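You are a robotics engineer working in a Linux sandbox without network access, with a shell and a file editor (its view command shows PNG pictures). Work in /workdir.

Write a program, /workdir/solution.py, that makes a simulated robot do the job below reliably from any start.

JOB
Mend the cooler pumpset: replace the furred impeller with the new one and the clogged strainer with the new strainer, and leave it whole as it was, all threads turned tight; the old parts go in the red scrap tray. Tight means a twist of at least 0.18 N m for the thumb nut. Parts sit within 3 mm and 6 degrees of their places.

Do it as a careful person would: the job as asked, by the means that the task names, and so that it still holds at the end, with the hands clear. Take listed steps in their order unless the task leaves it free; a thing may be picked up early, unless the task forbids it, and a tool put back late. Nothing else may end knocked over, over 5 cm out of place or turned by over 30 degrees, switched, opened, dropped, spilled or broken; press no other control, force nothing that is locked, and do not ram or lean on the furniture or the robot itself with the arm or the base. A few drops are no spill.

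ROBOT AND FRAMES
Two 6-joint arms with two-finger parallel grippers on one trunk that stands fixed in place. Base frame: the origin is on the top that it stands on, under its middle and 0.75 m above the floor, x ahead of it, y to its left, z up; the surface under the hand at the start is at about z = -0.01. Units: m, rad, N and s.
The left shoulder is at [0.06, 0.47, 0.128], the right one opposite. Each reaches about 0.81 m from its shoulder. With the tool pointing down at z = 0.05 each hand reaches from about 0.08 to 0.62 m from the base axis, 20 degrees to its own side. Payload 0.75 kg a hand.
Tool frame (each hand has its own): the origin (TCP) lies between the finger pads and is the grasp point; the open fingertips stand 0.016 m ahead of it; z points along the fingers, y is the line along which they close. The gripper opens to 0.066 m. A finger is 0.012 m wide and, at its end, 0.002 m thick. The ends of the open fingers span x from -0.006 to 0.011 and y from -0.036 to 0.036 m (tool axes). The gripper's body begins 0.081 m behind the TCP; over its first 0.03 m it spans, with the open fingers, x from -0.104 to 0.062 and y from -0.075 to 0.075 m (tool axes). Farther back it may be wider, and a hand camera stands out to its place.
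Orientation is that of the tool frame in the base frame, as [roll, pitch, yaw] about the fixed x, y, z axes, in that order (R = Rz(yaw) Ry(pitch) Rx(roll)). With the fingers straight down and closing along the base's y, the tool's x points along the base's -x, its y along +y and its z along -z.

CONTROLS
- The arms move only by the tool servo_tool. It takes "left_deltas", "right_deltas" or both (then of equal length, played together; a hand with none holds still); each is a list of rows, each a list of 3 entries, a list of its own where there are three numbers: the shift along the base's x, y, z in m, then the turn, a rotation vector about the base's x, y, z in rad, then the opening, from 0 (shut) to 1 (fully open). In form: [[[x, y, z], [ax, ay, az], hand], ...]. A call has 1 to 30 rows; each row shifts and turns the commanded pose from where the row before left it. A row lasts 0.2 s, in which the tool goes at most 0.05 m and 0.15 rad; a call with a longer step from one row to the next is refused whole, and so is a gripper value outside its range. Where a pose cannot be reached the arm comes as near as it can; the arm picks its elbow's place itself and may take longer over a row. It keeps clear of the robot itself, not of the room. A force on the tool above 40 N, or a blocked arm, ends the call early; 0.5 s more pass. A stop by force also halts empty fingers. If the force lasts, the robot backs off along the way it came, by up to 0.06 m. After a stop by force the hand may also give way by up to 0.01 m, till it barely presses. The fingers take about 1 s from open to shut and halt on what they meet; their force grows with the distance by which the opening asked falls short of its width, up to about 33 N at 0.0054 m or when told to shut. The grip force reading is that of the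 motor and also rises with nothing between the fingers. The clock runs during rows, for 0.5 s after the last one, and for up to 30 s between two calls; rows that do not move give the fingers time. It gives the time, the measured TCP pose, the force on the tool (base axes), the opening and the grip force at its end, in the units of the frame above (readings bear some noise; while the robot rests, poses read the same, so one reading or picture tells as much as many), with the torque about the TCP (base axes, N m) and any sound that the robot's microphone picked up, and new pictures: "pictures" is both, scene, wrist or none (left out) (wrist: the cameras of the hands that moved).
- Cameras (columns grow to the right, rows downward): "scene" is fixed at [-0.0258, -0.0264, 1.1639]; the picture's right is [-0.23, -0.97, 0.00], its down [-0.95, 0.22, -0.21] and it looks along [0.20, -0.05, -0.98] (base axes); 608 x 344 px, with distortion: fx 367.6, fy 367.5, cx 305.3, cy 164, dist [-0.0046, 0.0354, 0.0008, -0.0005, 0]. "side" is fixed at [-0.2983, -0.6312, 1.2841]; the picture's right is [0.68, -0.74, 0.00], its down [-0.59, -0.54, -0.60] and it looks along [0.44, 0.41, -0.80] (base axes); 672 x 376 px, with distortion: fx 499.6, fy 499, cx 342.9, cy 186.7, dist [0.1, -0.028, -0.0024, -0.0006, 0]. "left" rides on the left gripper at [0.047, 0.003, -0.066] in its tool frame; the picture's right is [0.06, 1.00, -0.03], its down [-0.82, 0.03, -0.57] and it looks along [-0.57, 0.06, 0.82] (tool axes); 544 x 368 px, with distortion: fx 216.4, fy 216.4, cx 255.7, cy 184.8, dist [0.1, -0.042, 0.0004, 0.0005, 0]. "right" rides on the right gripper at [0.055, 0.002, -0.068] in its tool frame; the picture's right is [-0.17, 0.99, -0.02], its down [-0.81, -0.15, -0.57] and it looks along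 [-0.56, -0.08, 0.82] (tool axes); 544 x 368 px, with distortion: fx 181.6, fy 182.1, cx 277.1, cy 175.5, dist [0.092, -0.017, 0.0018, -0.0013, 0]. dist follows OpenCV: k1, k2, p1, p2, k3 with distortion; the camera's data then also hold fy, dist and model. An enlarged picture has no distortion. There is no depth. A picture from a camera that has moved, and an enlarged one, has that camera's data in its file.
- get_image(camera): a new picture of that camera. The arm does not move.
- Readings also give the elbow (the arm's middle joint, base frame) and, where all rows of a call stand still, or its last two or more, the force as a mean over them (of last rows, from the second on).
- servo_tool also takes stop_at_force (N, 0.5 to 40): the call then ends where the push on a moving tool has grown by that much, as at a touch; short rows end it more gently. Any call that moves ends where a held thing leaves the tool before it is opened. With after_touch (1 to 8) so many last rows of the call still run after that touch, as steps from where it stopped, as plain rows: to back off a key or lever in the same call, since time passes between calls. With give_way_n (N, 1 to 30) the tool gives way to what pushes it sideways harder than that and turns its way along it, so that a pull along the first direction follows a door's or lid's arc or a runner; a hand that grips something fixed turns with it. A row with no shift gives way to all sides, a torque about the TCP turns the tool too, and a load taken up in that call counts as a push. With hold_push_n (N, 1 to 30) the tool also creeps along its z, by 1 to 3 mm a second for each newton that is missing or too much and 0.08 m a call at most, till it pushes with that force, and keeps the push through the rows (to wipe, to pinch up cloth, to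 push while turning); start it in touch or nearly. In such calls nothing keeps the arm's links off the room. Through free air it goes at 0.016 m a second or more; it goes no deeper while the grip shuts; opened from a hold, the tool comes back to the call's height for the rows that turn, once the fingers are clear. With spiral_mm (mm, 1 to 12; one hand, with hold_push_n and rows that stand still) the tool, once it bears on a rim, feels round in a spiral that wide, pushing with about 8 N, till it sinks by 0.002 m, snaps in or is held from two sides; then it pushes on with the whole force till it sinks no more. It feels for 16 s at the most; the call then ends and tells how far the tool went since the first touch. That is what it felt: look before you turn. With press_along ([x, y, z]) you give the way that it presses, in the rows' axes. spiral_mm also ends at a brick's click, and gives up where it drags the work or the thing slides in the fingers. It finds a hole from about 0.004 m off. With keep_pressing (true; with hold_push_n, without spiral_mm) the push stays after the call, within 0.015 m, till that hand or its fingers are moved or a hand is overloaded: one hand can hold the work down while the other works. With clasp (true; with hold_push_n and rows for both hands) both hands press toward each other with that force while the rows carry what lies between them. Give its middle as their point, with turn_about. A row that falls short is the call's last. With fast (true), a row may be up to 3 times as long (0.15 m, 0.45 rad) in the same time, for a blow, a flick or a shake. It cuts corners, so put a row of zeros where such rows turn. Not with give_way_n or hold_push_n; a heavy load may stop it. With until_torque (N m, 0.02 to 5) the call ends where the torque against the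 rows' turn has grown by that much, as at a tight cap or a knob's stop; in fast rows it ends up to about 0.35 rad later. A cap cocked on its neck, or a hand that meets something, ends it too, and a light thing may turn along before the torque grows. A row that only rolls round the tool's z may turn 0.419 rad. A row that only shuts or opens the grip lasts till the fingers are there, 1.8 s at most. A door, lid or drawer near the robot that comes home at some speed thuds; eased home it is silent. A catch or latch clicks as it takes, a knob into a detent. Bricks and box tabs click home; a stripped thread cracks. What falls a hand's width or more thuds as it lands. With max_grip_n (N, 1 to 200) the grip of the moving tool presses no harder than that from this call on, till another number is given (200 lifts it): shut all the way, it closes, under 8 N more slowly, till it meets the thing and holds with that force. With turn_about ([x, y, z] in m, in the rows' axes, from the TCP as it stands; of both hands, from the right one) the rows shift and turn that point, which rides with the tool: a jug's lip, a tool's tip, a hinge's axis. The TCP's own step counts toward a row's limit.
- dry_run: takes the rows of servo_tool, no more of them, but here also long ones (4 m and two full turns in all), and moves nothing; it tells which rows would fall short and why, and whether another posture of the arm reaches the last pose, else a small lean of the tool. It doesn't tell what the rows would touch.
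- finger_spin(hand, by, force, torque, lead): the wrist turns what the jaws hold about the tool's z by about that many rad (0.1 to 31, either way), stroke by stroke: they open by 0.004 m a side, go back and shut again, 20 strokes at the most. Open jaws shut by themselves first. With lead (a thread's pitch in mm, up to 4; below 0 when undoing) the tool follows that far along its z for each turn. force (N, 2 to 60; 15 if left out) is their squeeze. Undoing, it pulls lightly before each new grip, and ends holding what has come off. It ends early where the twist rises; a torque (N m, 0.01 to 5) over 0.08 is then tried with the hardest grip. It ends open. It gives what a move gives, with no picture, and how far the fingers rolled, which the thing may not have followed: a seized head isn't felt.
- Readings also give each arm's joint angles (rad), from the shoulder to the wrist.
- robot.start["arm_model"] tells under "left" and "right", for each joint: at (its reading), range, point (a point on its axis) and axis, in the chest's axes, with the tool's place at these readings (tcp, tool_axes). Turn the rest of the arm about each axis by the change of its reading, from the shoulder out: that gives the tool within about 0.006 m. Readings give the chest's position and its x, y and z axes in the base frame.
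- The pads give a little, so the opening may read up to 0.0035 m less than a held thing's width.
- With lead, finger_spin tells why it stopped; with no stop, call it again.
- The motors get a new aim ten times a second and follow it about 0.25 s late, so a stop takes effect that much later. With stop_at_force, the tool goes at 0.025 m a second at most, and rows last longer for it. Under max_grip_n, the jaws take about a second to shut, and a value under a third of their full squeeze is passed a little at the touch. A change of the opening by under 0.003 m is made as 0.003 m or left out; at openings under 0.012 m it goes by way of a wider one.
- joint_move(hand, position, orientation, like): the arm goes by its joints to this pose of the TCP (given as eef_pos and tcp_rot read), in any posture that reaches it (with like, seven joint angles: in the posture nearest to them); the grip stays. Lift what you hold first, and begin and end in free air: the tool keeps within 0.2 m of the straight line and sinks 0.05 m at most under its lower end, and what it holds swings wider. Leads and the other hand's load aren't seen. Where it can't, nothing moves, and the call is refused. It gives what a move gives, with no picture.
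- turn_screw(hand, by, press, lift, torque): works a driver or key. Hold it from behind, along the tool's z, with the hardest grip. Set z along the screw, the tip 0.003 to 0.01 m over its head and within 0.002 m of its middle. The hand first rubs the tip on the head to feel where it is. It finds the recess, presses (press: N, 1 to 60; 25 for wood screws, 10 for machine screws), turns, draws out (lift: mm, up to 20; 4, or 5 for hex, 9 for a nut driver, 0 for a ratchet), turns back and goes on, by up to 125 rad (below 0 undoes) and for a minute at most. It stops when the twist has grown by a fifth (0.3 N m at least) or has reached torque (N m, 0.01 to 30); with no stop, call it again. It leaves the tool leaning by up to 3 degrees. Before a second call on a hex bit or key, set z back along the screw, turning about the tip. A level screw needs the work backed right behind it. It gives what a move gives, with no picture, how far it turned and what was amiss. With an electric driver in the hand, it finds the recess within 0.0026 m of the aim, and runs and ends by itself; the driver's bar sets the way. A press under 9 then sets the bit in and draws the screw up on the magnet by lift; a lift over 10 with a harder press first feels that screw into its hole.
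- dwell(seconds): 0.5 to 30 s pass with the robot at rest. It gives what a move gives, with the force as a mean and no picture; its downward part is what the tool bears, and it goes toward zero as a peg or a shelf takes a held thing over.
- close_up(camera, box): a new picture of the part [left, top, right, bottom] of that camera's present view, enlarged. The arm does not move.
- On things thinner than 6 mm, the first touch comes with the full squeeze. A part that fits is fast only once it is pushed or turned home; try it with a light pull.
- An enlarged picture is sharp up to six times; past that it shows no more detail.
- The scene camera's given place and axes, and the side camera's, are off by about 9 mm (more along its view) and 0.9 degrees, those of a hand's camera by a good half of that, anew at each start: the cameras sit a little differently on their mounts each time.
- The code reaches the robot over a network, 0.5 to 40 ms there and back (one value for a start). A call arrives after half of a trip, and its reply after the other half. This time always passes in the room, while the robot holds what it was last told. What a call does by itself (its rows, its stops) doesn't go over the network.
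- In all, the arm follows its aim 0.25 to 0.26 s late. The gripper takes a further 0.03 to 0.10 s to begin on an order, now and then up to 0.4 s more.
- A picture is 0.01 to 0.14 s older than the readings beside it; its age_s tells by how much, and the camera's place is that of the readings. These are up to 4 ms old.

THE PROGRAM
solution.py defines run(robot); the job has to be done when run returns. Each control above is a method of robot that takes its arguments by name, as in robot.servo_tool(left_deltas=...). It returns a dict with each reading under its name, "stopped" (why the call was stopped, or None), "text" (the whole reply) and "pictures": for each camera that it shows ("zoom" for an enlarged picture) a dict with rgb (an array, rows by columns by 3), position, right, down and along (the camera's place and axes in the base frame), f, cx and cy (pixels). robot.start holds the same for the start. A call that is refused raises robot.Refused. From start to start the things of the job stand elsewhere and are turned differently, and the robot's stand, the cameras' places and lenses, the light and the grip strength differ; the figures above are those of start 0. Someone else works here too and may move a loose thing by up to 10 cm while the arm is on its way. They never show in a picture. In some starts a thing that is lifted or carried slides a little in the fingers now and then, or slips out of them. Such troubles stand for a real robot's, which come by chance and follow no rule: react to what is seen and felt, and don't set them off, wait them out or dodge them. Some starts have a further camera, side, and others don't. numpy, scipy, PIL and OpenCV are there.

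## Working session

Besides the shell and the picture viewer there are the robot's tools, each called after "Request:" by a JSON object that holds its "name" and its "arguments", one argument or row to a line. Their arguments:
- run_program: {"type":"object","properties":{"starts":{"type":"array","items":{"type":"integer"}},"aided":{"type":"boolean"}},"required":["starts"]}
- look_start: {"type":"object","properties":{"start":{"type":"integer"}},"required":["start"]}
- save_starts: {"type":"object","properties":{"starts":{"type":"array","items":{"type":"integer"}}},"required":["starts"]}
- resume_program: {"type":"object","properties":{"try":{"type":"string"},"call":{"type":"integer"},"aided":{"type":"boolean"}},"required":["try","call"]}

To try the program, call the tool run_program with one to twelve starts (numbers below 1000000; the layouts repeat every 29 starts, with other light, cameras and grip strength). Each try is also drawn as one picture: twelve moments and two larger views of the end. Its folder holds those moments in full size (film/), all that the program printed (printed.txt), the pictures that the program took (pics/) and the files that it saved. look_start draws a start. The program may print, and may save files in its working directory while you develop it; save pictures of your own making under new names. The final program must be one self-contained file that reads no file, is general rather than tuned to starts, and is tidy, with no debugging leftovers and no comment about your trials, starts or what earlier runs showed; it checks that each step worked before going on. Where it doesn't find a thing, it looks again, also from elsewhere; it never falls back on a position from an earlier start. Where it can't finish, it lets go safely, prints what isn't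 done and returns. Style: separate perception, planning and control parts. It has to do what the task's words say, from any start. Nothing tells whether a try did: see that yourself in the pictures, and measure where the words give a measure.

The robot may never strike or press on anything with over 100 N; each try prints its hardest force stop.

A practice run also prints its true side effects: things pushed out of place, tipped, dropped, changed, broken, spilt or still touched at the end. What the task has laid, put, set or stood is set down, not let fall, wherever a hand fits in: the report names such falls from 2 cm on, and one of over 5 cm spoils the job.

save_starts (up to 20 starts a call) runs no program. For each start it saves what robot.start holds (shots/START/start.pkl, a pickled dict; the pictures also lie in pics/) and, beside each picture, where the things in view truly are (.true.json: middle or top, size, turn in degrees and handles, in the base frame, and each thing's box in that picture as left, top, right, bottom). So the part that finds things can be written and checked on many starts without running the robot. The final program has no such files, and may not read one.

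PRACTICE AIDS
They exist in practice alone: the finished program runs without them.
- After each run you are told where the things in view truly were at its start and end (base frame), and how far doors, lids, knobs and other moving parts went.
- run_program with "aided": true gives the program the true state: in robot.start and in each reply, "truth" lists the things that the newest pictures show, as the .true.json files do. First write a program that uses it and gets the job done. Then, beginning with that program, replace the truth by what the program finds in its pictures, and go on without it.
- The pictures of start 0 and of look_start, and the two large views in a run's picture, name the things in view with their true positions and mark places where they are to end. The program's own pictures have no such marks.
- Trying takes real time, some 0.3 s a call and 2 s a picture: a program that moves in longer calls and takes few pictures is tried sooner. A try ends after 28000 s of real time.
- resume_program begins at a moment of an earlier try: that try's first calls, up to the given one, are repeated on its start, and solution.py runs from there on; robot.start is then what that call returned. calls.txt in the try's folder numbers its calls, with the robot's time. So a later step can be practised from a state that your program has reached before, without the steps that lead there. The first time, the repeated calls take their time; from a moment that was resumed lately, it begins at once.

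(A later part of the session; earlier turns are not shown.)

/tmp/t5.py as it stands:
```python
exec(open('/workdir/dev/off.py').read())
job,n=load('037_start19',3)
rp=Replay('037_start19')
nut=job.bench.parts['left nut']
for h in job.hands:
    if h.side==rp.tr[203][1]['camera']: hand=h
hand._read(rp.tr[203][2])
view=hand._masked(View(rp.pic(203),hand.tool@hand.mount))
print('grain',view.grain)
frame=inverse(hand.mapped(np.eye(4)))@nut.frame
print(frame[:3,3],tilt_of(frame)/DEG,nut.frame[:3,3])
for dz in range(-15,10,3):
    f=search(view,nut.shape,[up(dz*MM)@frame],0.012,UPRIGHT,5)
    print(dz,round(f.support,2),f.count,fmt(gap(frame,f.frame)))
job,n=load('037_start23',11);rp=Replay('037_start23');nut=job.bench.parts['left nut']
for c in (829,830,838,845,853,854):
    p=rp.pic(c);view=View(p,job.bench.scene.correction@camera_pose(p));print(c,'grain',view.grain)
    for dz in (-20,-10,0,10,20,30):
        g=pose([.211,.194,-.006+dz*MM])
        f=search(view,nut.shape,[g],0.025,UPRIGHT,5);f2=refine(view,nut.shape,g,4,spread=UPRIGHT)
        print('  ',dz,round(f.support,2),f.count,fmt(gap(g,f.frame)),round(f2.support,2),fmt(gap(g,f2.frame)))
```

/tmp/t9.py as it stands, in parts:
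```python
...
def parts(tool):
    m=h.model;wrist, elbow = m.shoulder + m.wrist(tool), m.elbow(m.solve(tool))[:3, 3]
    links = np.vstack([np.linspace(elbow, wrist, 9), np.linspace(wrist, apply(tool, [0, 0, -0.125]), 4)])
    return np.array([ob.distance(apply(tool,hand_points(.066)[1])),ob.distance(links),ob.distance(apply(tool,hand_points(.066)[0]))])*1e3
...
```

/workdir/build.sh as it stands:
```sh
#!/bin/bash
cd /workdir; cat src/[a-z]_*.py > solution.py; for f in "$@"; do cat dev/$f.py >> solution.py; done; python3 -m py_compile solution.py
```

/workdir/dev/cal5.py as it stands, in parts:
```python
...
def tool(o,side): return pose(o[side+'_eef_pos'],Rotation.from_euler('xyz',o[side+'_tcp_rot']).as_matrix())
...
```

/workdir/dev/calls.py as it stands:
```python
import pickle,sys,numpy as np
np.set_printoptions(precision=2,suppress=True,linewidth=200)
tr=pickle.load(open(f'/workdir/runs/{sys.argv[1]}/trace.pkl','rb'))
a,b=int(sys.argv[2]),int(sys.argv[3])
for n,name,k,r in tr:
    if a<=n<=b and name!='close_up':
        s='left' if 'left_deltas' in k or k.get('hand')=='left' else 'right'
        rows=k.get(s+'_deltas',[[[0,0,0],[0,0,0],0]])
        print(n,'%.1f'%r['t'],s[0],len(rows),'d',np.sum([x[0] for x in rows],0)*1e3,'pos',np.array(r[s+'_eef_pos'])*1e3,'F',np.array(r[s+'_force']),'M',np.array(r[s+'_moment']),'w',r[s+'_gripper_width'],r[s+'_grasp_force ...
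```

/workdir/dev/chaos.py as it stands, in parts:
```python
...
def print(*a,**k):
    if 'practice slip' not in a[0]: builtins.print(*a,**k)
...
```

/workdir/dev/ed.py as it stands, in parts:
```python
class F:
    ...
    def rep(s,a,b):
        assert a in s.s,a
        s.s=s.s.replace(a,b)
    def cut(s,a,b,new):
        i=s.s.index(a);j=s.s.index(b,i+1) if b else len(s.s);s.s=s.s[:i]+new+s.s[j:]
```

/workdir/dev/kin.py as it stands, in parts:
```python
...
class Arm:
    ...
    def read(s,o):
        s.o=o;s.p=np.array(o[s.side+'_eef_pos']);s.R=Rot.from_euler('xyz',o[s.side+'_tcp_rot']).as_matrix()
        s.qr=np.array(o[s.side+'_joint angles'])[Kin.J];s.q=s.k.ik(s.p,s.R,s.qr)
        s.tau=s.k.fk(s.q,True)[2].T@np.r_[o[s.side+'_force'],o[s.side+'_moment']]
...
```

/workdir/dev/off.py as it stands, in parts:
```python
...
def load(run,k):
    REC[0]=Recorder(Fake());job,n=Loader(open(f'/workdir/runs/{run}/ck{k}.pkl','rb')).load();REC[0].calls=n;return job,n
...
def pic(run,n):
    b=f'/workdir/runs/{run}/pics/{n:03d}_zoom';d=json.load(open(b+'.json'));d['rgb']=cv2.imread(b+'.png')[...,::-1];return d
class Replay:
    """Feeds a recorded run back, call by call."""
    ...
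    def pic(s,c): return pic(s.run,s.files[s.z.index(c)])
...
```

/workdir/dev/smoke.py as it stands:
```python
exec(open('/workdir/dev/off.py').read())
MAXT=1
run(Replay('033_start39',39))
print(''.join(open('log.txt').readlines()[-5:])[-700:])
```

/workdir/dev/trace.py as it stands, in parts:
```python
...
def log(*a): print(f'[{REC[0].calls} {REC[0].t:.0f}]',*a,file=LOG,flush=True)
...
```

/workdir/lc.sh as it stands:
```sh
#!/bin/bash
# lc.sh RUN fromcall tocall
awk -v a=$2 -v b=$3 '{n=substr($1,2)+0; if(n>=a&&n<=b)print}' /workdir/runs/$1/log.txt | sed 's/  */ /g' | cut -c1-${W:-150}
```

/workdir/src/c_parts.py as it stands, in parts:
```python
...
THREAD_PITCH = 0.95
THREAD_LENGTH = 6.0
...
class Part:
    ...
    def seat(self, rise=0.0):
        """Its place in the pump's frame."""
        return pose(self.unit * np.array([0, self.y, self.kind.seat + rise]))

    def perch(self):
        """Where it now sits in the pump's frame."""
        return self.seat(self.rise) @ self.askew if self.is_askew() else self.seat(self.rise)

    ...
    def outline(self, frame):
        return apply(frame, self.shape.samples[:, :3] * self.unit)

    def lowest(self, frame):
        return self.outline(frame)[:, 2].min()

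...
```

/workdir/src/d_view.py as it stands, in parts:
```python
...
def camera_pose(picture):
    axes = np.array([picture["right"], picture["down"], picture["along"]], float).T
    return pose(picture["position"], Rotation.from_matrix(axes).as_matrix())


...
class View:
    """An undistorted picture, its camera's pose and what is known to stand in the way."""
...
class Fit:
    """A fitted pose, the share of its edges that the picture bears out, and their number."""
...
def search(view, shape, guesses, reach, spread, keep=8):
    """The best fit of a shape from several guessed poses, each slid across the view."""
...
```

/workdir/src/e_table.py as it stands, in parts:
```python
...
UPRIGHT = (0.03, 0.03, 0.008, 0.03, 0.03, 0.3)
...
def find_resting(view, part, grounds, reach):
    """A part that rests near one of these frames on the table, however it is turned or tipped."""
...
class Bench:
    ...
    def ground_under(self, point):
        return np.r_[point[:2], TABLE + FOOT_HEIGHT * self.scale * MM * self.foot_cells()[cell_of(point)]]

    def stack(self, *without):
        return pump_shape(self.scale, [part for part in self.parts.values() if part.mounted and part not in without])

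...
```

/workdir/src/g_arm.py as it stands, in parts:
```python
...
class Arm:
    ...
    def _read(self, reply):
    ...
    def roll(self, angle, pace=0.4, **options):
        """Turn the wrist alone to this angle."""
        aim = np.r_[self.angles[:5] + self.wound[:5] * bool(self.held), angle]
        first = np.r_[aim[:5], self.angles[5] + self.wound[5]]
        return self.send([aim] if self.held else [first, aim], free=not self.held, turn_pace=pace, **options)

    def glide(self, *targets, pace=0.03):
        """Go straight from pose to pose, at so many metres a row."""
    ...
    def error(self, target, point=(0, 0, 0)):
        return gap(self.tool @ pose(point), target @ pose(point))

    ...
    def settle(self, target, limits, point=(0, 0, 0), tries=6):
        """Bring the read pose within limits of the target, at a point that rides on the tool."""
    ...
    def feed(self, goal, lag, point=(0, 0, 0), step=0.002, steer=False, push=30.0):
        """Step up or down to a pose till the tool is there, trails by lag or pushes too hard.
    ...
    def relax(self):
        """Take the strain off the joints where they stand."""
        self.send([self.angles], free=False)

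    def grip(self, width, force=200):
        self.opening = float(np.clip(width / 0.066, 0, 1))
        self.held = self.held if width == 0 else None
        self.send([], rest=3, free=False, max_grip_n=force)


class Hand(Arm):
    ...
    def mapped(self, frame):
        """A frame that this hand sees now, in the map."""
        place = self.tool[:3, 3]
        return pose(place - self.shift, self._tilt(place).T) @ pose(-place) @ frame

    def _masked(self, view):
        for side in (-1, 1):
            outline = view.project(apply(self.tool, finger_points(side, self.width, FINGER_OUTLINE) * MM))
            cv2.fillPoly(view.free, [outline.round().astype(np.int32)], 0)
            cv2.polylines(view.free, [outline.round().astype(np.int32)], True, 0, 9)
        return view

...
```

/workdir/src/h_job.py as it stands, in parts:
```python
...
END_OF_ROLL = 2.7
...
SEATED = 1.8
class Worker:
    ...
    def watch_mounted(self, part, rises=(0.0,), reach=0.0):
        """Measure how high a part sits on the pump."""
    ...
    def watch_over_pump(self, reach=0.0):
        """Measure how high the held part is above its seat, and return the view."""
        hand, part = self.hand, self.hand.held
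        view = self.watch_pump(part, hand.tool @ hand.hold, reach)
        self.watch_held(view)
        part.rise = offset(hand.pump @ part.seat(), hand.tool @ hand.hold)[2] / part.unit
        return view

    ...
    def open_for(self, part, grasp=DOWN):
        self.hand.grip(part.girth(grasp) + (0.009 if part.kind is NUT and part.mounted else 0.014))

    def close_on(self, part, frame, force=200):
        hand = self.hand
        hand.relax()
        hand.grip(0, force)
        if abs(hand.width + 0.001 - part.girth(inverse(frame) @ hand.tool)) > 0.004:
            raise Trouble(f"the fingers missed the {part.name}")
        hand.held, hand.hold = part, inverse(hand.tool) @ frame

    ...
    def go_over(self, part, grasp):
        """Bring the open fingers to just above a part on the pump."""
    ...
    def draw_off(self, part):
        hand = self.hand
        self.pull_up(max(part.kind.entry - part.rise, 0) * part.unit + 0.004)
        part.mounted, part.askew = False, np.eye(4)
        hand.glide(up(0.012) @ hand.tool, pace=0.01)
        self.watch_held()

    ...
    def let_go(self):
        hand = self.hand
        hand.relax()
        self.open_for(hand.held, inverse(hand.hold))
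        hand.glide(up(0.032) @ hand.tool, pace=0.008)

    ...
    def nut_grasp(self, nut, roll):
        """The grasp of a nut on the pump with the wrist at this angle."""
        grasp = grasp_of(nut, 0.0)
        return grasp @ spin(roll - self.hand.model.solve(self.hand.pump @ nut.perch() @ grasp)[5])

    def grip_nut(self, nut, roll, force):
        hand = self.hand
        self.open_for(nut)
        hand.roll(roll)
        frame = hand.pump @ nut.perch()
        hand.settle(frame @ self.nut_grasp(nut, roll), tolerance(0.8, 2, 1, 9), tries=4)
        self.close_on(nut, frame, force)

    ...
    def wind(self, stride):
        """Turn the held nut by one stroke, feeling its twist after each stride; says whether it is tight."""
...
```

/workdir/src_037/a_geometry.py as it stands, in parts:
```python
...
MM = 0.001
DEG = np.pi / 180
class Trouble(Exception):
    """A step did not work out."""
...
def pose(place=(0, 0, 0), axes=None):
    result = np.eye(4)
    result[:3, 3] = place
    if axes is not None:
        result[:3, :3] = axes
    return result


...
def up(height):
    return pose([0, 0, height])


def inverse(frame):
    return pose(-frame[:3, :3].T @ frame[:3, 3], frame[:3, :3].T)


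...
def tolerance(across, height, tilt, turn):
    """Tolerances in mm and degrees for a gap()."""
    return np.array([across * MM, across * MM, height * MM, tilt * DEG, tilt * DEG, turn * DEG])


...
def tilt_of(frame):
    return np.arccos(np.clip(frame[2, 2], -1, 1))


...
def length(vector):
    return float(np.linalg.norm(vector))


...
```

```bash
cd /workdir && sed -i 's/hand._read(rp.tr\[203\]\[2\])/hand._read(rp.tr[202][2])/' /tmp/t5.py && python3 -W ignore /tmp/t5.py
```

```text
grain 0.0038960834499448538
[ 0.36  0.12 -0.  ] 1.6475350676112304 [ 0.37  0.13 -0.01]
-15 0.22 177 [ 0.84 -1.41 -7.69  0.64 -0.16 -4.33]
-12 0.2 176 [-2.22  2.07  4.01  1.15 -0.4  12.79]
-9 0.23 184 [ 2.65 -1.91  7.42 -0.   -1.52 -4.7 ]
-6 0.23 184 [ 2.43 -1.67  7.99 -0.08 -1.49 -3.21]
-3 0.27 176 [-3.24  3.14  7.97 -0.76 -0.07 17.38]
0 0.25 177 [-3.66  3.59  9.3  -0.94 -0.26 13.12]
3 0.2 177 [-0.98  0.61 -0.98 -0.04 -0.78 -2.48]
6 0.2 177 [-1.44  1.14  0.72  0.22 -1.04 -3.84]
9 0.19 188 [ 0.51 -0.41 10.97  0.18 -0.01 -3.82]
829 grain 0.0054346234537661076
   -20 0.51 189 [-5.24  4.29  2.08 -0.61 -1.04 18.14] 0.27 [-2.67  1.14  0.23 -0.41  0.83 -0.76]
   -10 0.55 187 [ -2.66   2.28   0.47   0.11  -0.93 -20.42] 0.21 [-1.2   1.09  5.02 -0.3  -0.77 19.58]
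   0 0.52 187 [ 0.83 -0.47  0.29  0.39 -0.68 -5.83] 0.52 [ 0.83 -0.47  0.29  0.39 -0.68 -5.83]
   10 0.66 187 [ 4.02 -2.96  1.14  0.12 -0.58  6.16] 0.74 [  4.34  -3.2    2.13   0.22  -0.53 -11.52]
   20 0.77 187 [ 7.69 -5.83  2.46  0.32 -0.38 -1.77] 0.33 [ 2.71 -1.93  0.95  0.79 -0.22 -3.87]
   30 0.79 185 [ 9.22 -7.04 -2.79  0.39 -0.29 -3.01] 0.39 [ 5.83 -4.37  0.23  0.74 -0.31  1.89]
830 grain 0.005419035442173481
   -20 0.26 187 [-5.18  4.21  2.56 -0.21 -1.09 -4.61] 0.28 [-2.82  2.35 -0.49  0.86  0.73 -0.05]
   -10 0.6 190 [-1.94  1.66  2.47 -0.3  -0.96 13.28] 0.34 [  0.18   0.     9.08   0.21  -0.81 -34.43]
   0 0.76 188 [ 5.1  -3.86 14.3   0.12 -0.56  9.86] 0.76 [ 5.1  -3.86 14.3   0.12 -0.56  9.86]
   10 0.65 189 [ 4.34 -3.25  2.05  0.11 -0.6  10.55] 0.73 [ 3.72 -2.78  0.18  0.1  -0.61  3.96]
   20 0.78 187 [ 6.52 -4.98 -1.16  0.26 -0.45 -2.63] 0.38 [ 2.81 -1.89  0.79  0.86 -0.44  4.77]
   30 0.78 188 [ 9.19 -7.06 -2.93  0.37 -0.32 -2.1 ] 0.38 [ 5.74 -4.21 -0.14  0.91 -0.33  0.88]
838 grain 0.006670541130006313
   -20 0.68 181 [-9.08  5.74  1.89  1.    1.54 -5.54] 0.68 [-9.04  5.53  1.86  0.8   1.7  -8.34]
   -10 0.68 182 [-6.01  3.27  1.09  1.    1.71 -6.53] 0.68 [-6.44  3.57 -0.16  0.99  1.7  -5.92]
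   0 0.69 181 [-2.88  0.74  0.13  0.97  1.75 -5.01] 0.69 [-2.88  0.74  0.13  0.97  1.75 -5.01]
   10 0.69 181 [ 0.13 -1.66 -0.98  1.02  1.78 -0.15] 0.69 [ 0.44 -1.91 -0.03  1.03  1.79 -0.18]
   20 0.69 181 [ 3.23 -4.09 -1.75  1.05  1.82 -0.02] 0.69 [ 3.55 -4.33 -0.8   1.06  1.83 -0.02]
   30 0.7 181 [ 6.09 -6.32 -3.39  1.06  1.83  0.01] 0.7 [ 6.73 -6.74 -1.47  1.13  1.85 -0.79]
845 grain 0.0066510410979390144
   -20 0.68 183 [-8.98  5.8   2.02  1.08  1.53 -7.68] 0.68 [-9.66  6.31 -0.06  1.04  1.5  -8.42]
   -10 0.69 181 [-5.85  3.4   0.79  1.1   1.4  -5.34] 0.69 [-6.17  3.65 -0.2   1.08  1.39 -5.57]
   0 0.69 183 [-2.79  0.97 -0.26  1.1   1.47 -4.82] 0.69 [-2.79  0.97 -0.26  1.1   1.47 -4.82]
   10 0.7 183 [ 0.43 -1.58 -0.84  1.16  1.5  -0.5 ] 0.71 [ 0.65 -1.72  0.03  1.26  1.57 -0.27]
   20 0.71 183 [ 3.45 -3.88 -1.67  1.31  1.6   0.  ] 0.71 [ 3.74 -4.11 -0.75  1.33  1.62  0.02]
   30 0.71 181 [ 6.24 -6.07 -3.42  1.34  1.63 -0.11] 0.71 [ 6.82 -6.59 -1.47  1.31  1.74 -1.01]
853 grain 0.006754462141543627
   -20 0.0 0 [0. 0. 0. 0. 0. 0.] 0.0 [0. 0. 0. 0. 0. 0.]
   -10 0.0 0 [0. 0. 0. 0. 0. 0.] 0.0 [0. 0. 0. 0. 0. 0.]
   0 0.0 0 [0. 0. 0. 0. 0. 0.] 0.0 [0. 0. 0. 0. 0. 0.]
   10 0.0 0 [0. 0. 0. 0. 0. 0.] 0.0 [0. 0. 0. 0. 0. 0.]
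   20 0.0 0 [0. 0. 0. 0. 0. 0.] 0.0 [0. 0. 0. 0. 0. 0.]
   30 0.0 0 [0. 0. 0. 0. 0. 0.] 0.0 [0. 0. 0. 0. 0. 0.]
854 grain 0.00539446109905839
   -20 0.18 187 [ 5.55 -4.05  0.41 -0.94 -0.72  3.85] 0.26 [-2.47  1.    0.63 -0.41  0.8   1.05]
   -10 0.39 189 [-2.07  1.74  1.02  0.08 -1.7  10.26] 0.41 [-2.49  2.11  0.93 -0.12 -0.95 -2.33]
   0 0.51 187 [ 0.69 -0.38  0.79  0.04 -0.76 -0.51] 0.51 [ 0.69 -0.38  0.79  0.04 -0.76 -0.51]
   10 0.64 187 [  4.55  -3.42   2.74   0.25  -0.53 -11.65] 0.74 [ 3.95 -2.95  0.91  0.2  -0.57 -3.3 ]
   20 0.77 187 [ 6.47 -4.92 -1.33  0.28 -0.45 -2.08] 0.37 [ 3.01 -2.08  0.87  0.62 -0.71  5.96]
   30 0.78 189 [ 9.15 -7.02 -3.03  0.4  -0.31 -2.59] 0.06 [-0.38  1.06 -0.2  -0.09  0.   -0.84]
```

```bash
cd /workdir && cat > /tmp/t5.py <<'E'
exec(open('/workdir/dev/off.py').read())
job,n=load('037_start19',3)
rp=Replay('037_start19')
nut=job.bench.parts['left nut']
for h in job.hands:
    if h.side==rp.tr[203][1]['camera']: hand=h
hand._read(rp.tr[202][2])
print(rp.tr[203][1])
view=hand._masked(View(rp.pic(203),hand.tool@hand.mount))
frame=inverse(hand.mapped(np.eye(4)))@nut.frame
ims=[]
for f in (Fit(frame),search(view,nut.shape,[up(-15*MM)@frame],0.012,UPRIGHT,5)):
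    im=cv2.resize(view.rgb,None,fx=2,fy=2)
    for x,y in np.round(view.outline(nut.shape,f.frame)[1]*2+.5).astype(int): cv2.circle(im,(x,y),1,(0,255,0),-1)
    ims.append(im[150:600,300:800])
g=np.sqrt(view.tensor[...,2]);g=cv2.resize(np.clip(g/0.04*255,0,255).astype(np.uint8),None,fx=2,fy=2)[150:600,300:800]
cv2.imwrite('/tmp/m.png',np.hstack(ims+[np.dstack([g]*3)])[...,::-1])
E
python3 -W ignore /tmp/t5.py
```

```text
{'camera': 'left', 'box': [168, 84, 377, 226]}
```

View /tmp/m.png

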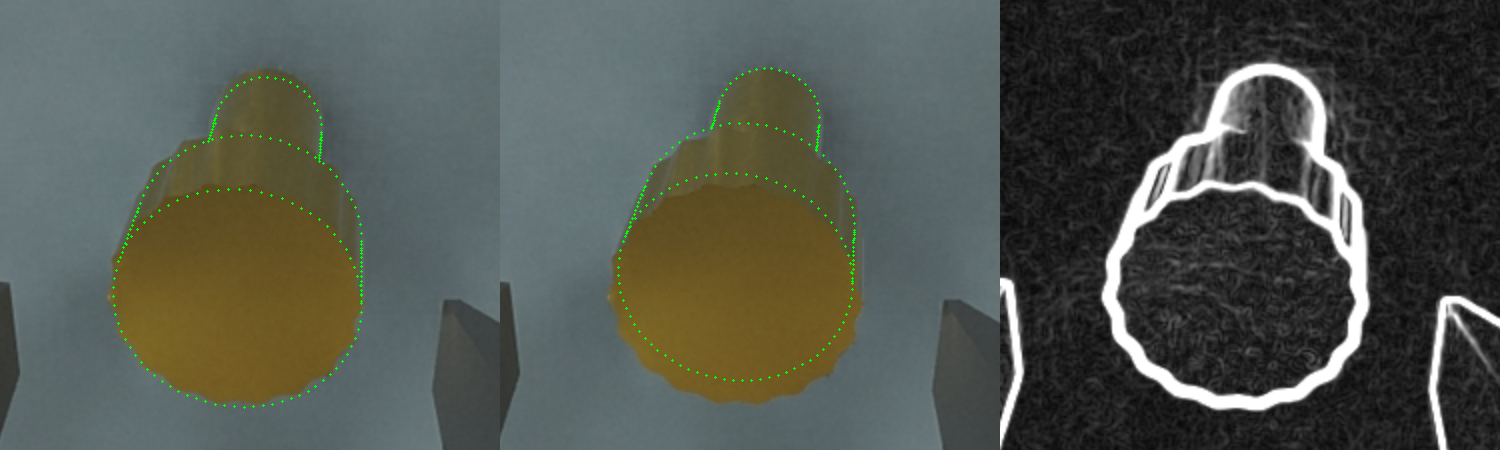

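```bash
cd /workdir && W=170 ./lc.sh 037_start21 170 260 | grep -v "^.*roll\b.*False" | head -50; python3 dev/calls.py 037_start21 186 194
```

```text
[172 287] feed left 10.0 F [-16. 24.4 -3. ] err [-0.2 0.7 10. -0.55 -0.23 0.17]
[174 288] watch_mounted 0.75 0.68 rise 4.65 [ 0.2 0.27 -0. -0.57 2.42 -0.01] tool [-0.43 -0.2 44.07] [ 0.94 -1.35] w 0.0244
[181 299] close_on 24.4 of 25.3 hold [-0.5 0.06 48.85] [1.37 0.42]
[184 304] feed left 9.8 F [ 3.9 -6.3 5.3] err [-0.8 0.2 9.8 0.01 0.46 0. ]
[186 305] watch_mounted 0.75 0.64 rise 8.33 [ 0.19 -0.08 0. -0.34 1.77 0. ] tool [-0.55 0.35 45.21] [ 1.78 -1.4 ] w 0.0246
[192 315] close_on 24.6 of 25.3 hold [-3.37 0.39 49.03] [2.35 0.92]
[193 317] !! servo_tool ['stopped in row 8 (left hand): the held thing left the tool; the commanded pose is now the measured one']
[193 317] !! TROUBLE the left nut slipped from the fingers ['attempt', 'remove_nut', 'unscrew', 'roll', 'send']
[199 326] seek_on_pump left nut True 0.66 0.72 rise 4.3 [ 0.86 0.49 0. -0.24 0.48 0.46]
[208 352] watch_mounted 0.68 0.77 rise 4.79 [ 0.79 0.24 0. -0.39 0.21 0.01] tool [-2.44 2.91 90.56] [ 4.32 -5.56] w 0.0339
[210 354] watch_mounted 0.66 0.79 rise 4.80 [ 1.08 0.37 0. -0.37 0.25 -0.01] tool [-1.87 0. 68.63] [ 2.15 -3.6 ] w 0.0339
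[217 362] close_on 24.4 of 25.3 hold [-1.06 0.28 42.54] [0.48 0.28]
[220 367] feed left 9.1 F [ 7.1 -11.6 10.2] err [ 0. 0.7 9.1 0.23 0.02 -0. ]
[222 368] watch_mounted 0.76 0.69 rise 4.91 [ 0.57 0.14 0. -0.42 -0.47 0.01] tool [-0.12 0.04 41.68] [ 0.73 -0.88] w 0.0244
[230 380] close_on 24.4 of 25.3 hold [-0.86 -0.72 47.09] [1.41 0.64]
[233 386] feed left 11.7 F [ 14.2 -22.9 13.2] err [-0.7 1.5 11.7 0.38 0.21 0.63]
[235 386] watch_mounted 0.73 0.69 rise 5.15 [ 1.12 0.67 0. 2.23 -0.95 -0. ] tool [-0.12 0.55 47.28] [ 1.16 -1.42] w 0.0244
[242 397] close_on 24.6 of 25.3 hold [-0.77 -0.12 45.51] [1.31 0.39]
[245 402] feed left 6.9 F [-14.5 24.9 -11.3] err [ 0. 0.2 6.9 0.11 0.01 -0. ]
[247 403] watch_mounted 0.76 0.70 rise 7.69 [ 0.27 0.26 0. -0.68 -0.66 -0.01] tool [-0.24 0.39 45.17] [ 1.02 -1.27] w 0.0246
[252 412] close_on 24.6 of 25.3 hold [-3.24 -0.02 50.11] [2.45 0.98]
[255 418] feed left 9.0 F [-6.7 11.1 -3.4] err [-0.1 0.2 9. 0.06 0.01 0. ]
[257 419] watch_mounted 0.78 0.67 rise 9.91 [ 0.98 0.17 0. -0.27 -0.1 -0.01] tool [-0.17 -0.83 52.64] [ 1.83 -2.34] w 0.0246
187 306.7 l 3 d [0. 0. 0.] pos [343.   11.4 190.3] F [-8.1 12.7 -6.9] M [-0.18 -0.03 -0.03] w 0.0347 0.0 q 
188 310.4 l 16 d [-0.59 -0.41 -0.4 ] pos [343.6  12.5 192. ] F [-6.2 11.3 -7.2] M [-0.19 -0.19  0.04] w 0.0347 0.1 q 
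189 311.4 l 2 d [-1.39 -2.07 -4.41] pos [342.3  10.2 186.3] F [-5.7  9.1 -6.3] M [-0.21 -0.13  0.05] w 0.0347 0.0 q 
190 312.3 l 2 d [-0.1   0.14  4.87] pos [342.2  10.5 190.9] F [-0.4  4.  -2.1] M [ 0.03  0.09 -0.05] w 0.0347 0.1 q 
191 313.4 l 2 d [0.7  0.84 1.48] pos [342.4  10.  193.9] F [  6.7 -11.6   7. ] M [0.3  0.06 0.02] w 0.0347 0.1 q 
192 314.9 l 3 d [0. 0. 0.] pos [343.9  10.9 192.4] F [  6.1 -11.6   4.8] M [ 0.11 -0.02 -0.01] w 0.0246 13.1 q 
193 317.0 l 15 d [-0.  0.  0.] pos [359.8  25.4 193.8] F [ 2.7 -3.4  1.5] M [-0.34 -0.1  -0.05] w 0.0 25.6 q 
194 317.9 l 2 d [ 0.38 -0.63  3.37] pos [360.4  26.6 193.9] F [ 4.2 -7.8  4.5] M [0.29 0.27 0.01] w 0.0 25.8 q 
```

```bash
cd /workdir && python3 - <<'E'
import re,glob,numpy as np
np.set_printoptions(precision=2,suppress=True,linewidth=200)
A=[]
for f in sorted(glob.glob('runs/037_*/log.txt')):
    B=[]
    for l in open(f):
        m=re.search(r'close_on (\S+) of (2[3-7]\.\d) hold \[(.*?)\]',l)
        if m:
            s=float(m[2])/24.4;h=np.array(m[3].split(),float);h[2]-=25.5*s+20;B.append(h)
    if B: B=np.array(B);A+=list(B);print(f,len(B),B.mean(0),B.std(0),B.min(0),B.max(0))
A=np.array(A);print(np.percentile(A,[1,5,25,50,75,95,99],axis=0))
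E
```

```text
runs/037_start14/log.txt 10 [-0.3  -0.19 -0.2 ] [1.23 1.12 2.21] [-3.4  -1.27 -3.72] [0.9  2.14 4.91]
runs/037_start15/log.txt 31 [-1.66 -0.2   1.44] [1.69 1.14 2.95] [-4.72 -1.95 -3.83] [0.59 2.3  8.24]
runs/037_start16/log.txt 24 [ 0.13 -0.16 -0.08] [1.02 0.58 1.45] [-1.7  -1.08 -4.92] [1.94 1.15 1.83]
runs/037_start17/log.txt 29 [-0.29 -0.34 -0.05] [0.81 0.53 1.1 ] [-2.39 -1.34 -2.12] [1.34 0.71 2.96]
runs/037_start18/log.txt 30 [-2.1  -0.16 -1.17] [7.7  0.83 6.32] [-35.46  -1.64 -32.94] [1.29 1.61 2.18]
runs/037_start19/log.txt 30 [ 1.85 -0.22 -1.72] [9.05 0.81 6.59] [ -2.86  -1.5  -32.76] [40.4   1.43  4.73]
runs/037_start20/log.txt 30 [0.09 0.13 0.14] [0.89 0.86 1.34] [-2.16 -1.14 -2.4 ] [1.33 1.48 2.72]
runs/037_start21/log.txt 41 [-1.08  0.01  0.39] [1.06 0.61 1.74] [-3.82 -1.   -3.9 ] [0.89 1.06 4.69]
runs/037_start22/log.txt 30 [-0.04 -0.1   0.1 ] [0.96 0.64 1.52] [-1.98 -1.6  -4.52] [2.03 0.8  3.33]
runs/037_start23/log.txt 37 [ 0.08  0.55 -0.16] [1.31 0.89 1.96] [-1.7  -1.66 -5.73] [6.32 1.71 4.26]
runs/037_start24/log.txt 30 [-0.11  0.33  0.59] [0.64 0.85 0.92] [-1.8  -1.18 -1.6 ] [0.98 2.34 2.14]
runs/037_start63/log.txt 27 [ 0.55  0.2  -0.05] [1.57 0.73 1.66] [-2.18 -1.19 -4.22] [6.7  1.55 2.63]
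[[-3.9  -1.55 -9.8 ]
 [-2.84 -1.19 -2.4 ]
 [-0.9  -0.62 -0.78]
 [-0.18 -0.1   0.11]
 [ 0.39  0.7   1.07]
 [ 1.3   1.42  2.79]
 [ 4.73  1.97  6.09]]
```

```bash
cd /workdir && grep "close_on 2\|watch_mounted" runs/037_start15/log.txt | tr -s ' ' | cut -c1-150 | sed -n 1,32p; 
```

```text
[38 66] watch_mounted 0.73 0.79 rise 0.99 [ 0.36 -0.29 0. 0.11 -0.36 -0. ] tool [-2.41 0.46 89.34] [ 0.1 -0.84] w 0.036
[40 68] watch_mounted 0.73 0.75 rise 1.18 [ 0.39 -0.07 -0. 0.37 -0.44 -0. ] tool [-3.04 -0.01 73.04] [ 0.09 -0.33] w 0.036
[47 76] close_on 26.6 of 27.1 hold [ 0.59 -1.42 48.12] [-0.06 -0.12]
[49 79] watch_mounted 0.64 0.77 rise 2.97 [ 0.63 -0. 0. 0.36 0.11 0.01] tool [-0.5 -0.35 46.46] [-0.77 0.13] w 0.0266
[54 88] close_on 26.6 of 27.1 hold [-0.23 -0.21 48.75] [-0.04 -0.08]
[56 91] watch_mounted 0.63 0.76 rise 3.85 [ 0.61 0.04 0. 0.37 0.07 -0. ] tool [ 0.39 0.15 49.03] [-0.5 0.24] w 0.0266
[61 100] close_on 26.2 of 27.1 hold [ 0.2 -0.54 47.1 ] [-0.1 -0.02]
[66 106] watch_mounted 0.62 0.79 rise 4.64 [ 0.62 -0.07 0. 0.38 0.16 0.02] tool [ 0.1 -0.05 47.01] [-0.94 -0.11] w 0.0262
[74 118] close_on 26.6 of 27.1 hold [ 0.59 -0.09 51.26] [-0.63 0.1 ]
[79 124] watch_mounted 0.63 0.76 rise 5.42 [ 0.38 0.18 -0. 0.52 0.26 0. ] tool [ 0.02 0.28 51.5 ] [-0.52 -1.36] w 0.0266
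[84 133] close_on 26.6 of 27.1 hold [ 0.17 -0.73 49.2 ] [-0.04 0.07]
[89 139] watch_mounted 0.63 0.76 rise 6.26 [0.46 0.1 0. 0.49 0.18 0. ] tool [ 0.05 0.11 49.38] [-0.18 -0.35] w 0.0266
[97 151] close_on 26.2 of 27.1 hold [ 0.56 -0.49 49.46] [-0.49 0.17]
[130 202] watch_mounted 0.67 0.75 rise 2.27 [ 0.49 -0.06 -0. -0.17 -0.11 -0. ] tool [-0.1 5.2 95.06] [ 6.11 -7.07] w 0.036
[132 204] watch_mounted 0.66 0.75 rise 1.80 [ 0.5 0.2 0. 0.28 -0.32 0. ] tool [-0.57 0.17 72.73] [ 3.53 -5.45] w 0.036
[141 214] close_on 26.6 of 27.1 hold [-2.12 -0.69 44.49] [2.08 0.55]
[143 217] watch_mounted 0.73 0.75 rise 2.66 [ 0.21 -0.09 0. -0.21 -0.26 -0. ] tool [-0.38 0.12 43.89] [ 1.37 -1.78] w 0.0266
[151 228] close_on 26.6 of 27.1 hold [-3.52 -0.88 49.3 ] [2.8 1.31]
[153 232] watch_mounted 0.71 0.74 rise 3.59 [ 0.24 -0.24 0. -0.35 -0.2 -0. ] tool [-0.38 -0.65 50.03] [ 2.29 -2.5 ] w 0.0266
[161 244] close_on 26.9 of 27.1 hold [-3.51 -1.18 56. ] [3.73 1.76]
[166 250] watch_mounted 0.73 0.68 rise 4.50 [ 0.26 -0.31 0. -0.31 -0.19 -0.01] tool [-0.6 0.43 55.95] [ 2.81 -3.82] w 0.0266
[174 261] close_on 26.6 of 27.1 hold [-2.73 -1.46 50.55] [3.86 1.91]
[179 268] watch_mounted 0.76 0.67 rise 5.00 [ 0.08 -0.29 -0. -0.47 -0.05 -0. ] tool [-0.59 0.81 51.12] [ 2.25 -3.29] w 0.0266
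[185 277] close_on 26.6 of 27.1 hold [-3.65 -1.32 49.89] [3.82 1.82]
[190 284] watch_mounted 0.70 0.69 rise 5.90 [ 0.17 -0.11 0. -0.37 -0.51 0. ] tool [-0.55 0.35 49.58] [ 3.01 -3.43] w 0.0262
[197 295] close_on 26.6 of 27.1 hold [-3.38 -1.43 47.35] [4.08 2.25]
[202 301] watch_mounted 0.76 0.68 rise 6.52 [ 0.09 0.04 0. -0.27 -0.25 -0.02] tool [-0.26 -0.14 47.27] [ 2.06 -3.27] w 0.0266
[210 312] close_on 26.6 of 27.1 hold [-3.98 -0.91 46.83] [3.76 1.72]
[250 371] watch_mounted 0.80 0.74 rise -0.11 [ 0.08 -0.51 0. -0.03 -0.04 -0.13] tool [-0.56 2.12 72.69] [0.11 0.52] w 0.0661
[252 372] watch_mounted 0.81 0.70 rise 0.13 [-0.04 -0.47 0. 0.05 -0.08 -0.22] tool [ 0.31 1.03 55.5 ] [ 0.26 -0.17] w 0.0661
[331 470] watch_mounted 0.79 0.79 rise 0.51 [-0.15 -0.37 0. -0.01 0.06 -0.18] tool [ 0.99 1.58 67.92] [0.12 0.06] w 0.05
[333 471] watch_mounted 0.86 0.75 rise 0.33 [-0.15 -0.42 0. -0.03 0.09 -0.12] tool [-0.15 1.74 48.49] [-0.07 0.1 ] w 0.05
```

```bash
cd /workdir && PYTHONPATH=dev python3 - <<'E'
from ed import F
with F('h') as f:
    f.rep('''        if 0.4 < fit.support < 0.6:''','''        if 0.2 < fit.support < 0.6:''')
    f.rep('''    def let_go(self):
        hand = self.hand
        hand.relax()
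        self.open_for(hand.held, inverse(hand.hold))
        hand.glide(up(0.032) @ hand.tool, pace=0.008)''','''    def let_go(self, lift=0.032):
        hand = self.hand
        hand.relax()
        self.open_for(hand.held, inverse(hand.hold))
        hand.glide(up(lift) @ hand.tool, pace=0.008)''')
    s=f.s if hasattr(f,'s') else None
E
cat dev/ed.py
```

```text
class F:
    def __init__(s,n):
        import glob
        s.p=n if '/' in n else glob.glob(f'/workdir/src/{n}_*.py')[0];s.s=open(s.p).read()
    def __enter__(s): return s
    def __exit__(s,t,*a):
        if t is None: open(s.p,'w').write(s.s)
    def rep(s,a,b):
        assert a in s.s,a
        s.s=s.s.replace(a,b)
    def cut(s,a,b,new):
        i=s.s.index(a);j=s.s.index(b,i+1) if b else len(s.s);s.s=s.s[:i]+new+s.s[j:]
```

```bash
cd /workdir && PYTHONPATH=dev python3 - <<'E'
from ed import F
with F('h') as f:
    f.cut('    def grip_nut(self','    def wind(self','''    def grip_nut(self, nut, roll):
        """Take a nut with the wrist at this angle; for a new grip the fingers turn back above the strainer's top."""
        hand, grasp = self.hand, self.nut_grasp(nut, roll)
        if hand.held:
            self.let_go(0.015 + hand.error(hand.pump @ nut.perch() @ grasp)[2])
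            hand.grip(hand.width + 0.014)
            hand.roll(roll)
            self.watch_mounted(nut, (-2.0, 0.0))
            self.open_for(nut)
        else:
            self.go_over(nut, grasp)
        frame = hand.pump @ nut.perch()
        hand.settle(frame @ self.nut_grasp(nut, roll), tolerance(0.8, 2, 1, 9), tries=4)
        self.close_on(nut, frame, 14 if nut.rise > THREAD_START else 200)

    def unscrew(self, nut):
        hand = self.hand
        for _ in range(16):
            self.grip_nut(nut, END_OF_ROLL)
            start = hand.tool[2, 3]
            hand.roll(-END_OF_ROLL)
            nut.rise += 0.8 * THREAD_PITCH
            if nut.rise > THREAD_START:
                hand.feed(up(0.009) @ hand.tool, 0.005, step=0.003, push=8.0)
                if hand.tool[2, 3] > start + 0.004:
                    rise = nut.rise
                    self.watch_over_pump()
                    if nut.rise > THREAD_LENGTH + 2.5:
                        hand.grip(0)
                        return self.draw_off(nut)
                    nut.rise = rise
        raise Trouble(f"the {nut.name} does not come off its thread")

    def screw_down(self, nut):
        """Turn a nut down; says whether it came tight on its seat."""
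        hand, tight = self.hand, False
        for _ in range(14):
            self.grip_nut(nut, -END_OF_ROLL)
            if nut.rise > THREAD_START:
                hand.feed(up(-0.008) @ hand.tool, 0.0015, step=0.001)
            tight = self.wind(2 * END_OF_ROLL if nut.rise > 3.0 else 0.3)
            nut.rise -= 0.5 * THREAD_PITCH
            if tight:
                break
        self.let_go()
        self.watch_mounted(nut, (-2.0, 0.0))
        return tight and nut.rise < SEATED + 0.7

''')
with F('c') as f:
    f.rep('THREAD_LENGTH = 6.0\n','THREAD_LENGTH = 6.0\nTHREAD_START = 4.2   # a nut above this rise has little thread in hold\n')
with F('e') as f:
    f.cut('            fit = find_resting(view, part, [pose(place, ground','                return True\n        return False\n\n    def ground_under','''            ray = place - view.camera[:3, 3]
            grounds = [pose(place + share * ray, ground[:3, :3]) for share in (0, -0.02, 0.02)]
            fit = find_resting(view, part, grounds, 0.025)
            middle, is_clear = part.middle(fit.frame), fit.support > 0.58 and fit.support * fit.count > 90
            if is_clear and all(length((middle - twin)[:2]) > 0.02 for twin in twins):
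                part.frame = pose(ray * (self.ground_under(middle)[2] - part.lowest(fit.frame)) / ray[2]) @ fit.frame
''')
E
./build.sh debug trace && python3 -W ignore dev/smoke.py; cat > /tmp/t6.py <<'E'
exec(open('/workdir/dev/off.py').read())
import glob,re
# counts of accepted nut fits in earlier runs
for run in sorted(glob.glob('/workdir/runs/03[67]_*')):
    r=run.split('/')[-1];rp=None;step=0
    for l in open(run+'/log.txt'):
        m=re.search(r'===== (\d+)',l)
        if m: step=int(m[1])
        m=re.match(r'\[(\d+) \d+\] spot_part (\w+ \w+) True (\S+) \[(.*)\]',l)
        if m and step and ('nut' in m[2] or 'impeller' in m[2]):
            v=np.array(m[4].split(),float)
            if v[3]<30 and float(m[3])>0.7: continue
            rp=rp or Replay(r);job,_=load(r,step);c=int(m[1])
            if rp.tr[c][1]['camera']!='scene': print(r,c,'hand');continue
            p=rp.pic(c);view=View(p,job.bench.scene.correction@camera_pose(p));part=job.bench.parts[m[2]]
            view.obstacles.append((job.bench.stack(),job.bench.pump))
            place=job.bench.ground_under(v[:3]*MM);ray=place-view.camera[:3,3]
            f=find_resting(view,part,[pose(place+s*ray) for s in (0,-.02,.02)],0.03)
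            print(r,c,m[2],m[3],'->',round(f.support,2),f.count,round(f.support*f.count),'tilt',round(v[3]),round(tilt_of(f.frame)/DEG),flush=True)
E
python3 -W ignore /tmp/t6.py
```

```text
FAILED 1 take off the right nut ValueError('53 is not in list')
  File "<string>", line 26, in call
  File "<string>", line 18, in pic
ValueError: 53 is not in list

[52 109] cpu 48.662087737

036_start1 748 left nut 0.78 -> 0.78 246 191 tilt 82 80
036_start1 784 left nut 0.75 -> 0.74 260 193 tilt 76 76
036_start2 760 left nut 0.65 -> 0.66 260 173 tilt 81 80
036_start2 797 left nut 0.72 -> 0.75 260 196 tilt 80 80
036_start6 589 right nut 0.79 -> 0.79 261 207 tilt 80 81
036_start6 609 right nut 0.79 -> 0.79 260 206 tilt 81 81
036_start7 550 right nut 0.78 -> 0.79 262 208 tilt 80 81
036_start7 586 right nut 0.83 -> 0.83 229 191 tilt 79 79
037_start18 740 left nut 0.67 -> 0.68 260 177 tilt 80 80
037_start18 770 left nut 0.74 -> 0.74 261 192 tilt 77 77
037_start19 559 right nut 0.80 -> 0.8 229 184 tilt 79 79
037_start19 595 right nut 0.68 -> 0.7 260 181 tilt 78 78
037_start23 606 right nut 0.58 -> 0.8 162 130 tilt 1 0
037_start23 832 left nut 0.72 -> 0.6 44 26 tilt 80 83
037_start23 839 left nut 0.59 -> 0.92 46 42 tilt 82 0
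037_start23 846 left nut 0.63 -> 0.6 90 54 tilt 80 82
037_start23 854 left nut 0.64 -> 0.79 187 147 tilt 1 1
037_start24 394 new impeller 0.66 -> 0.66 477 314 tilt 1 1
```

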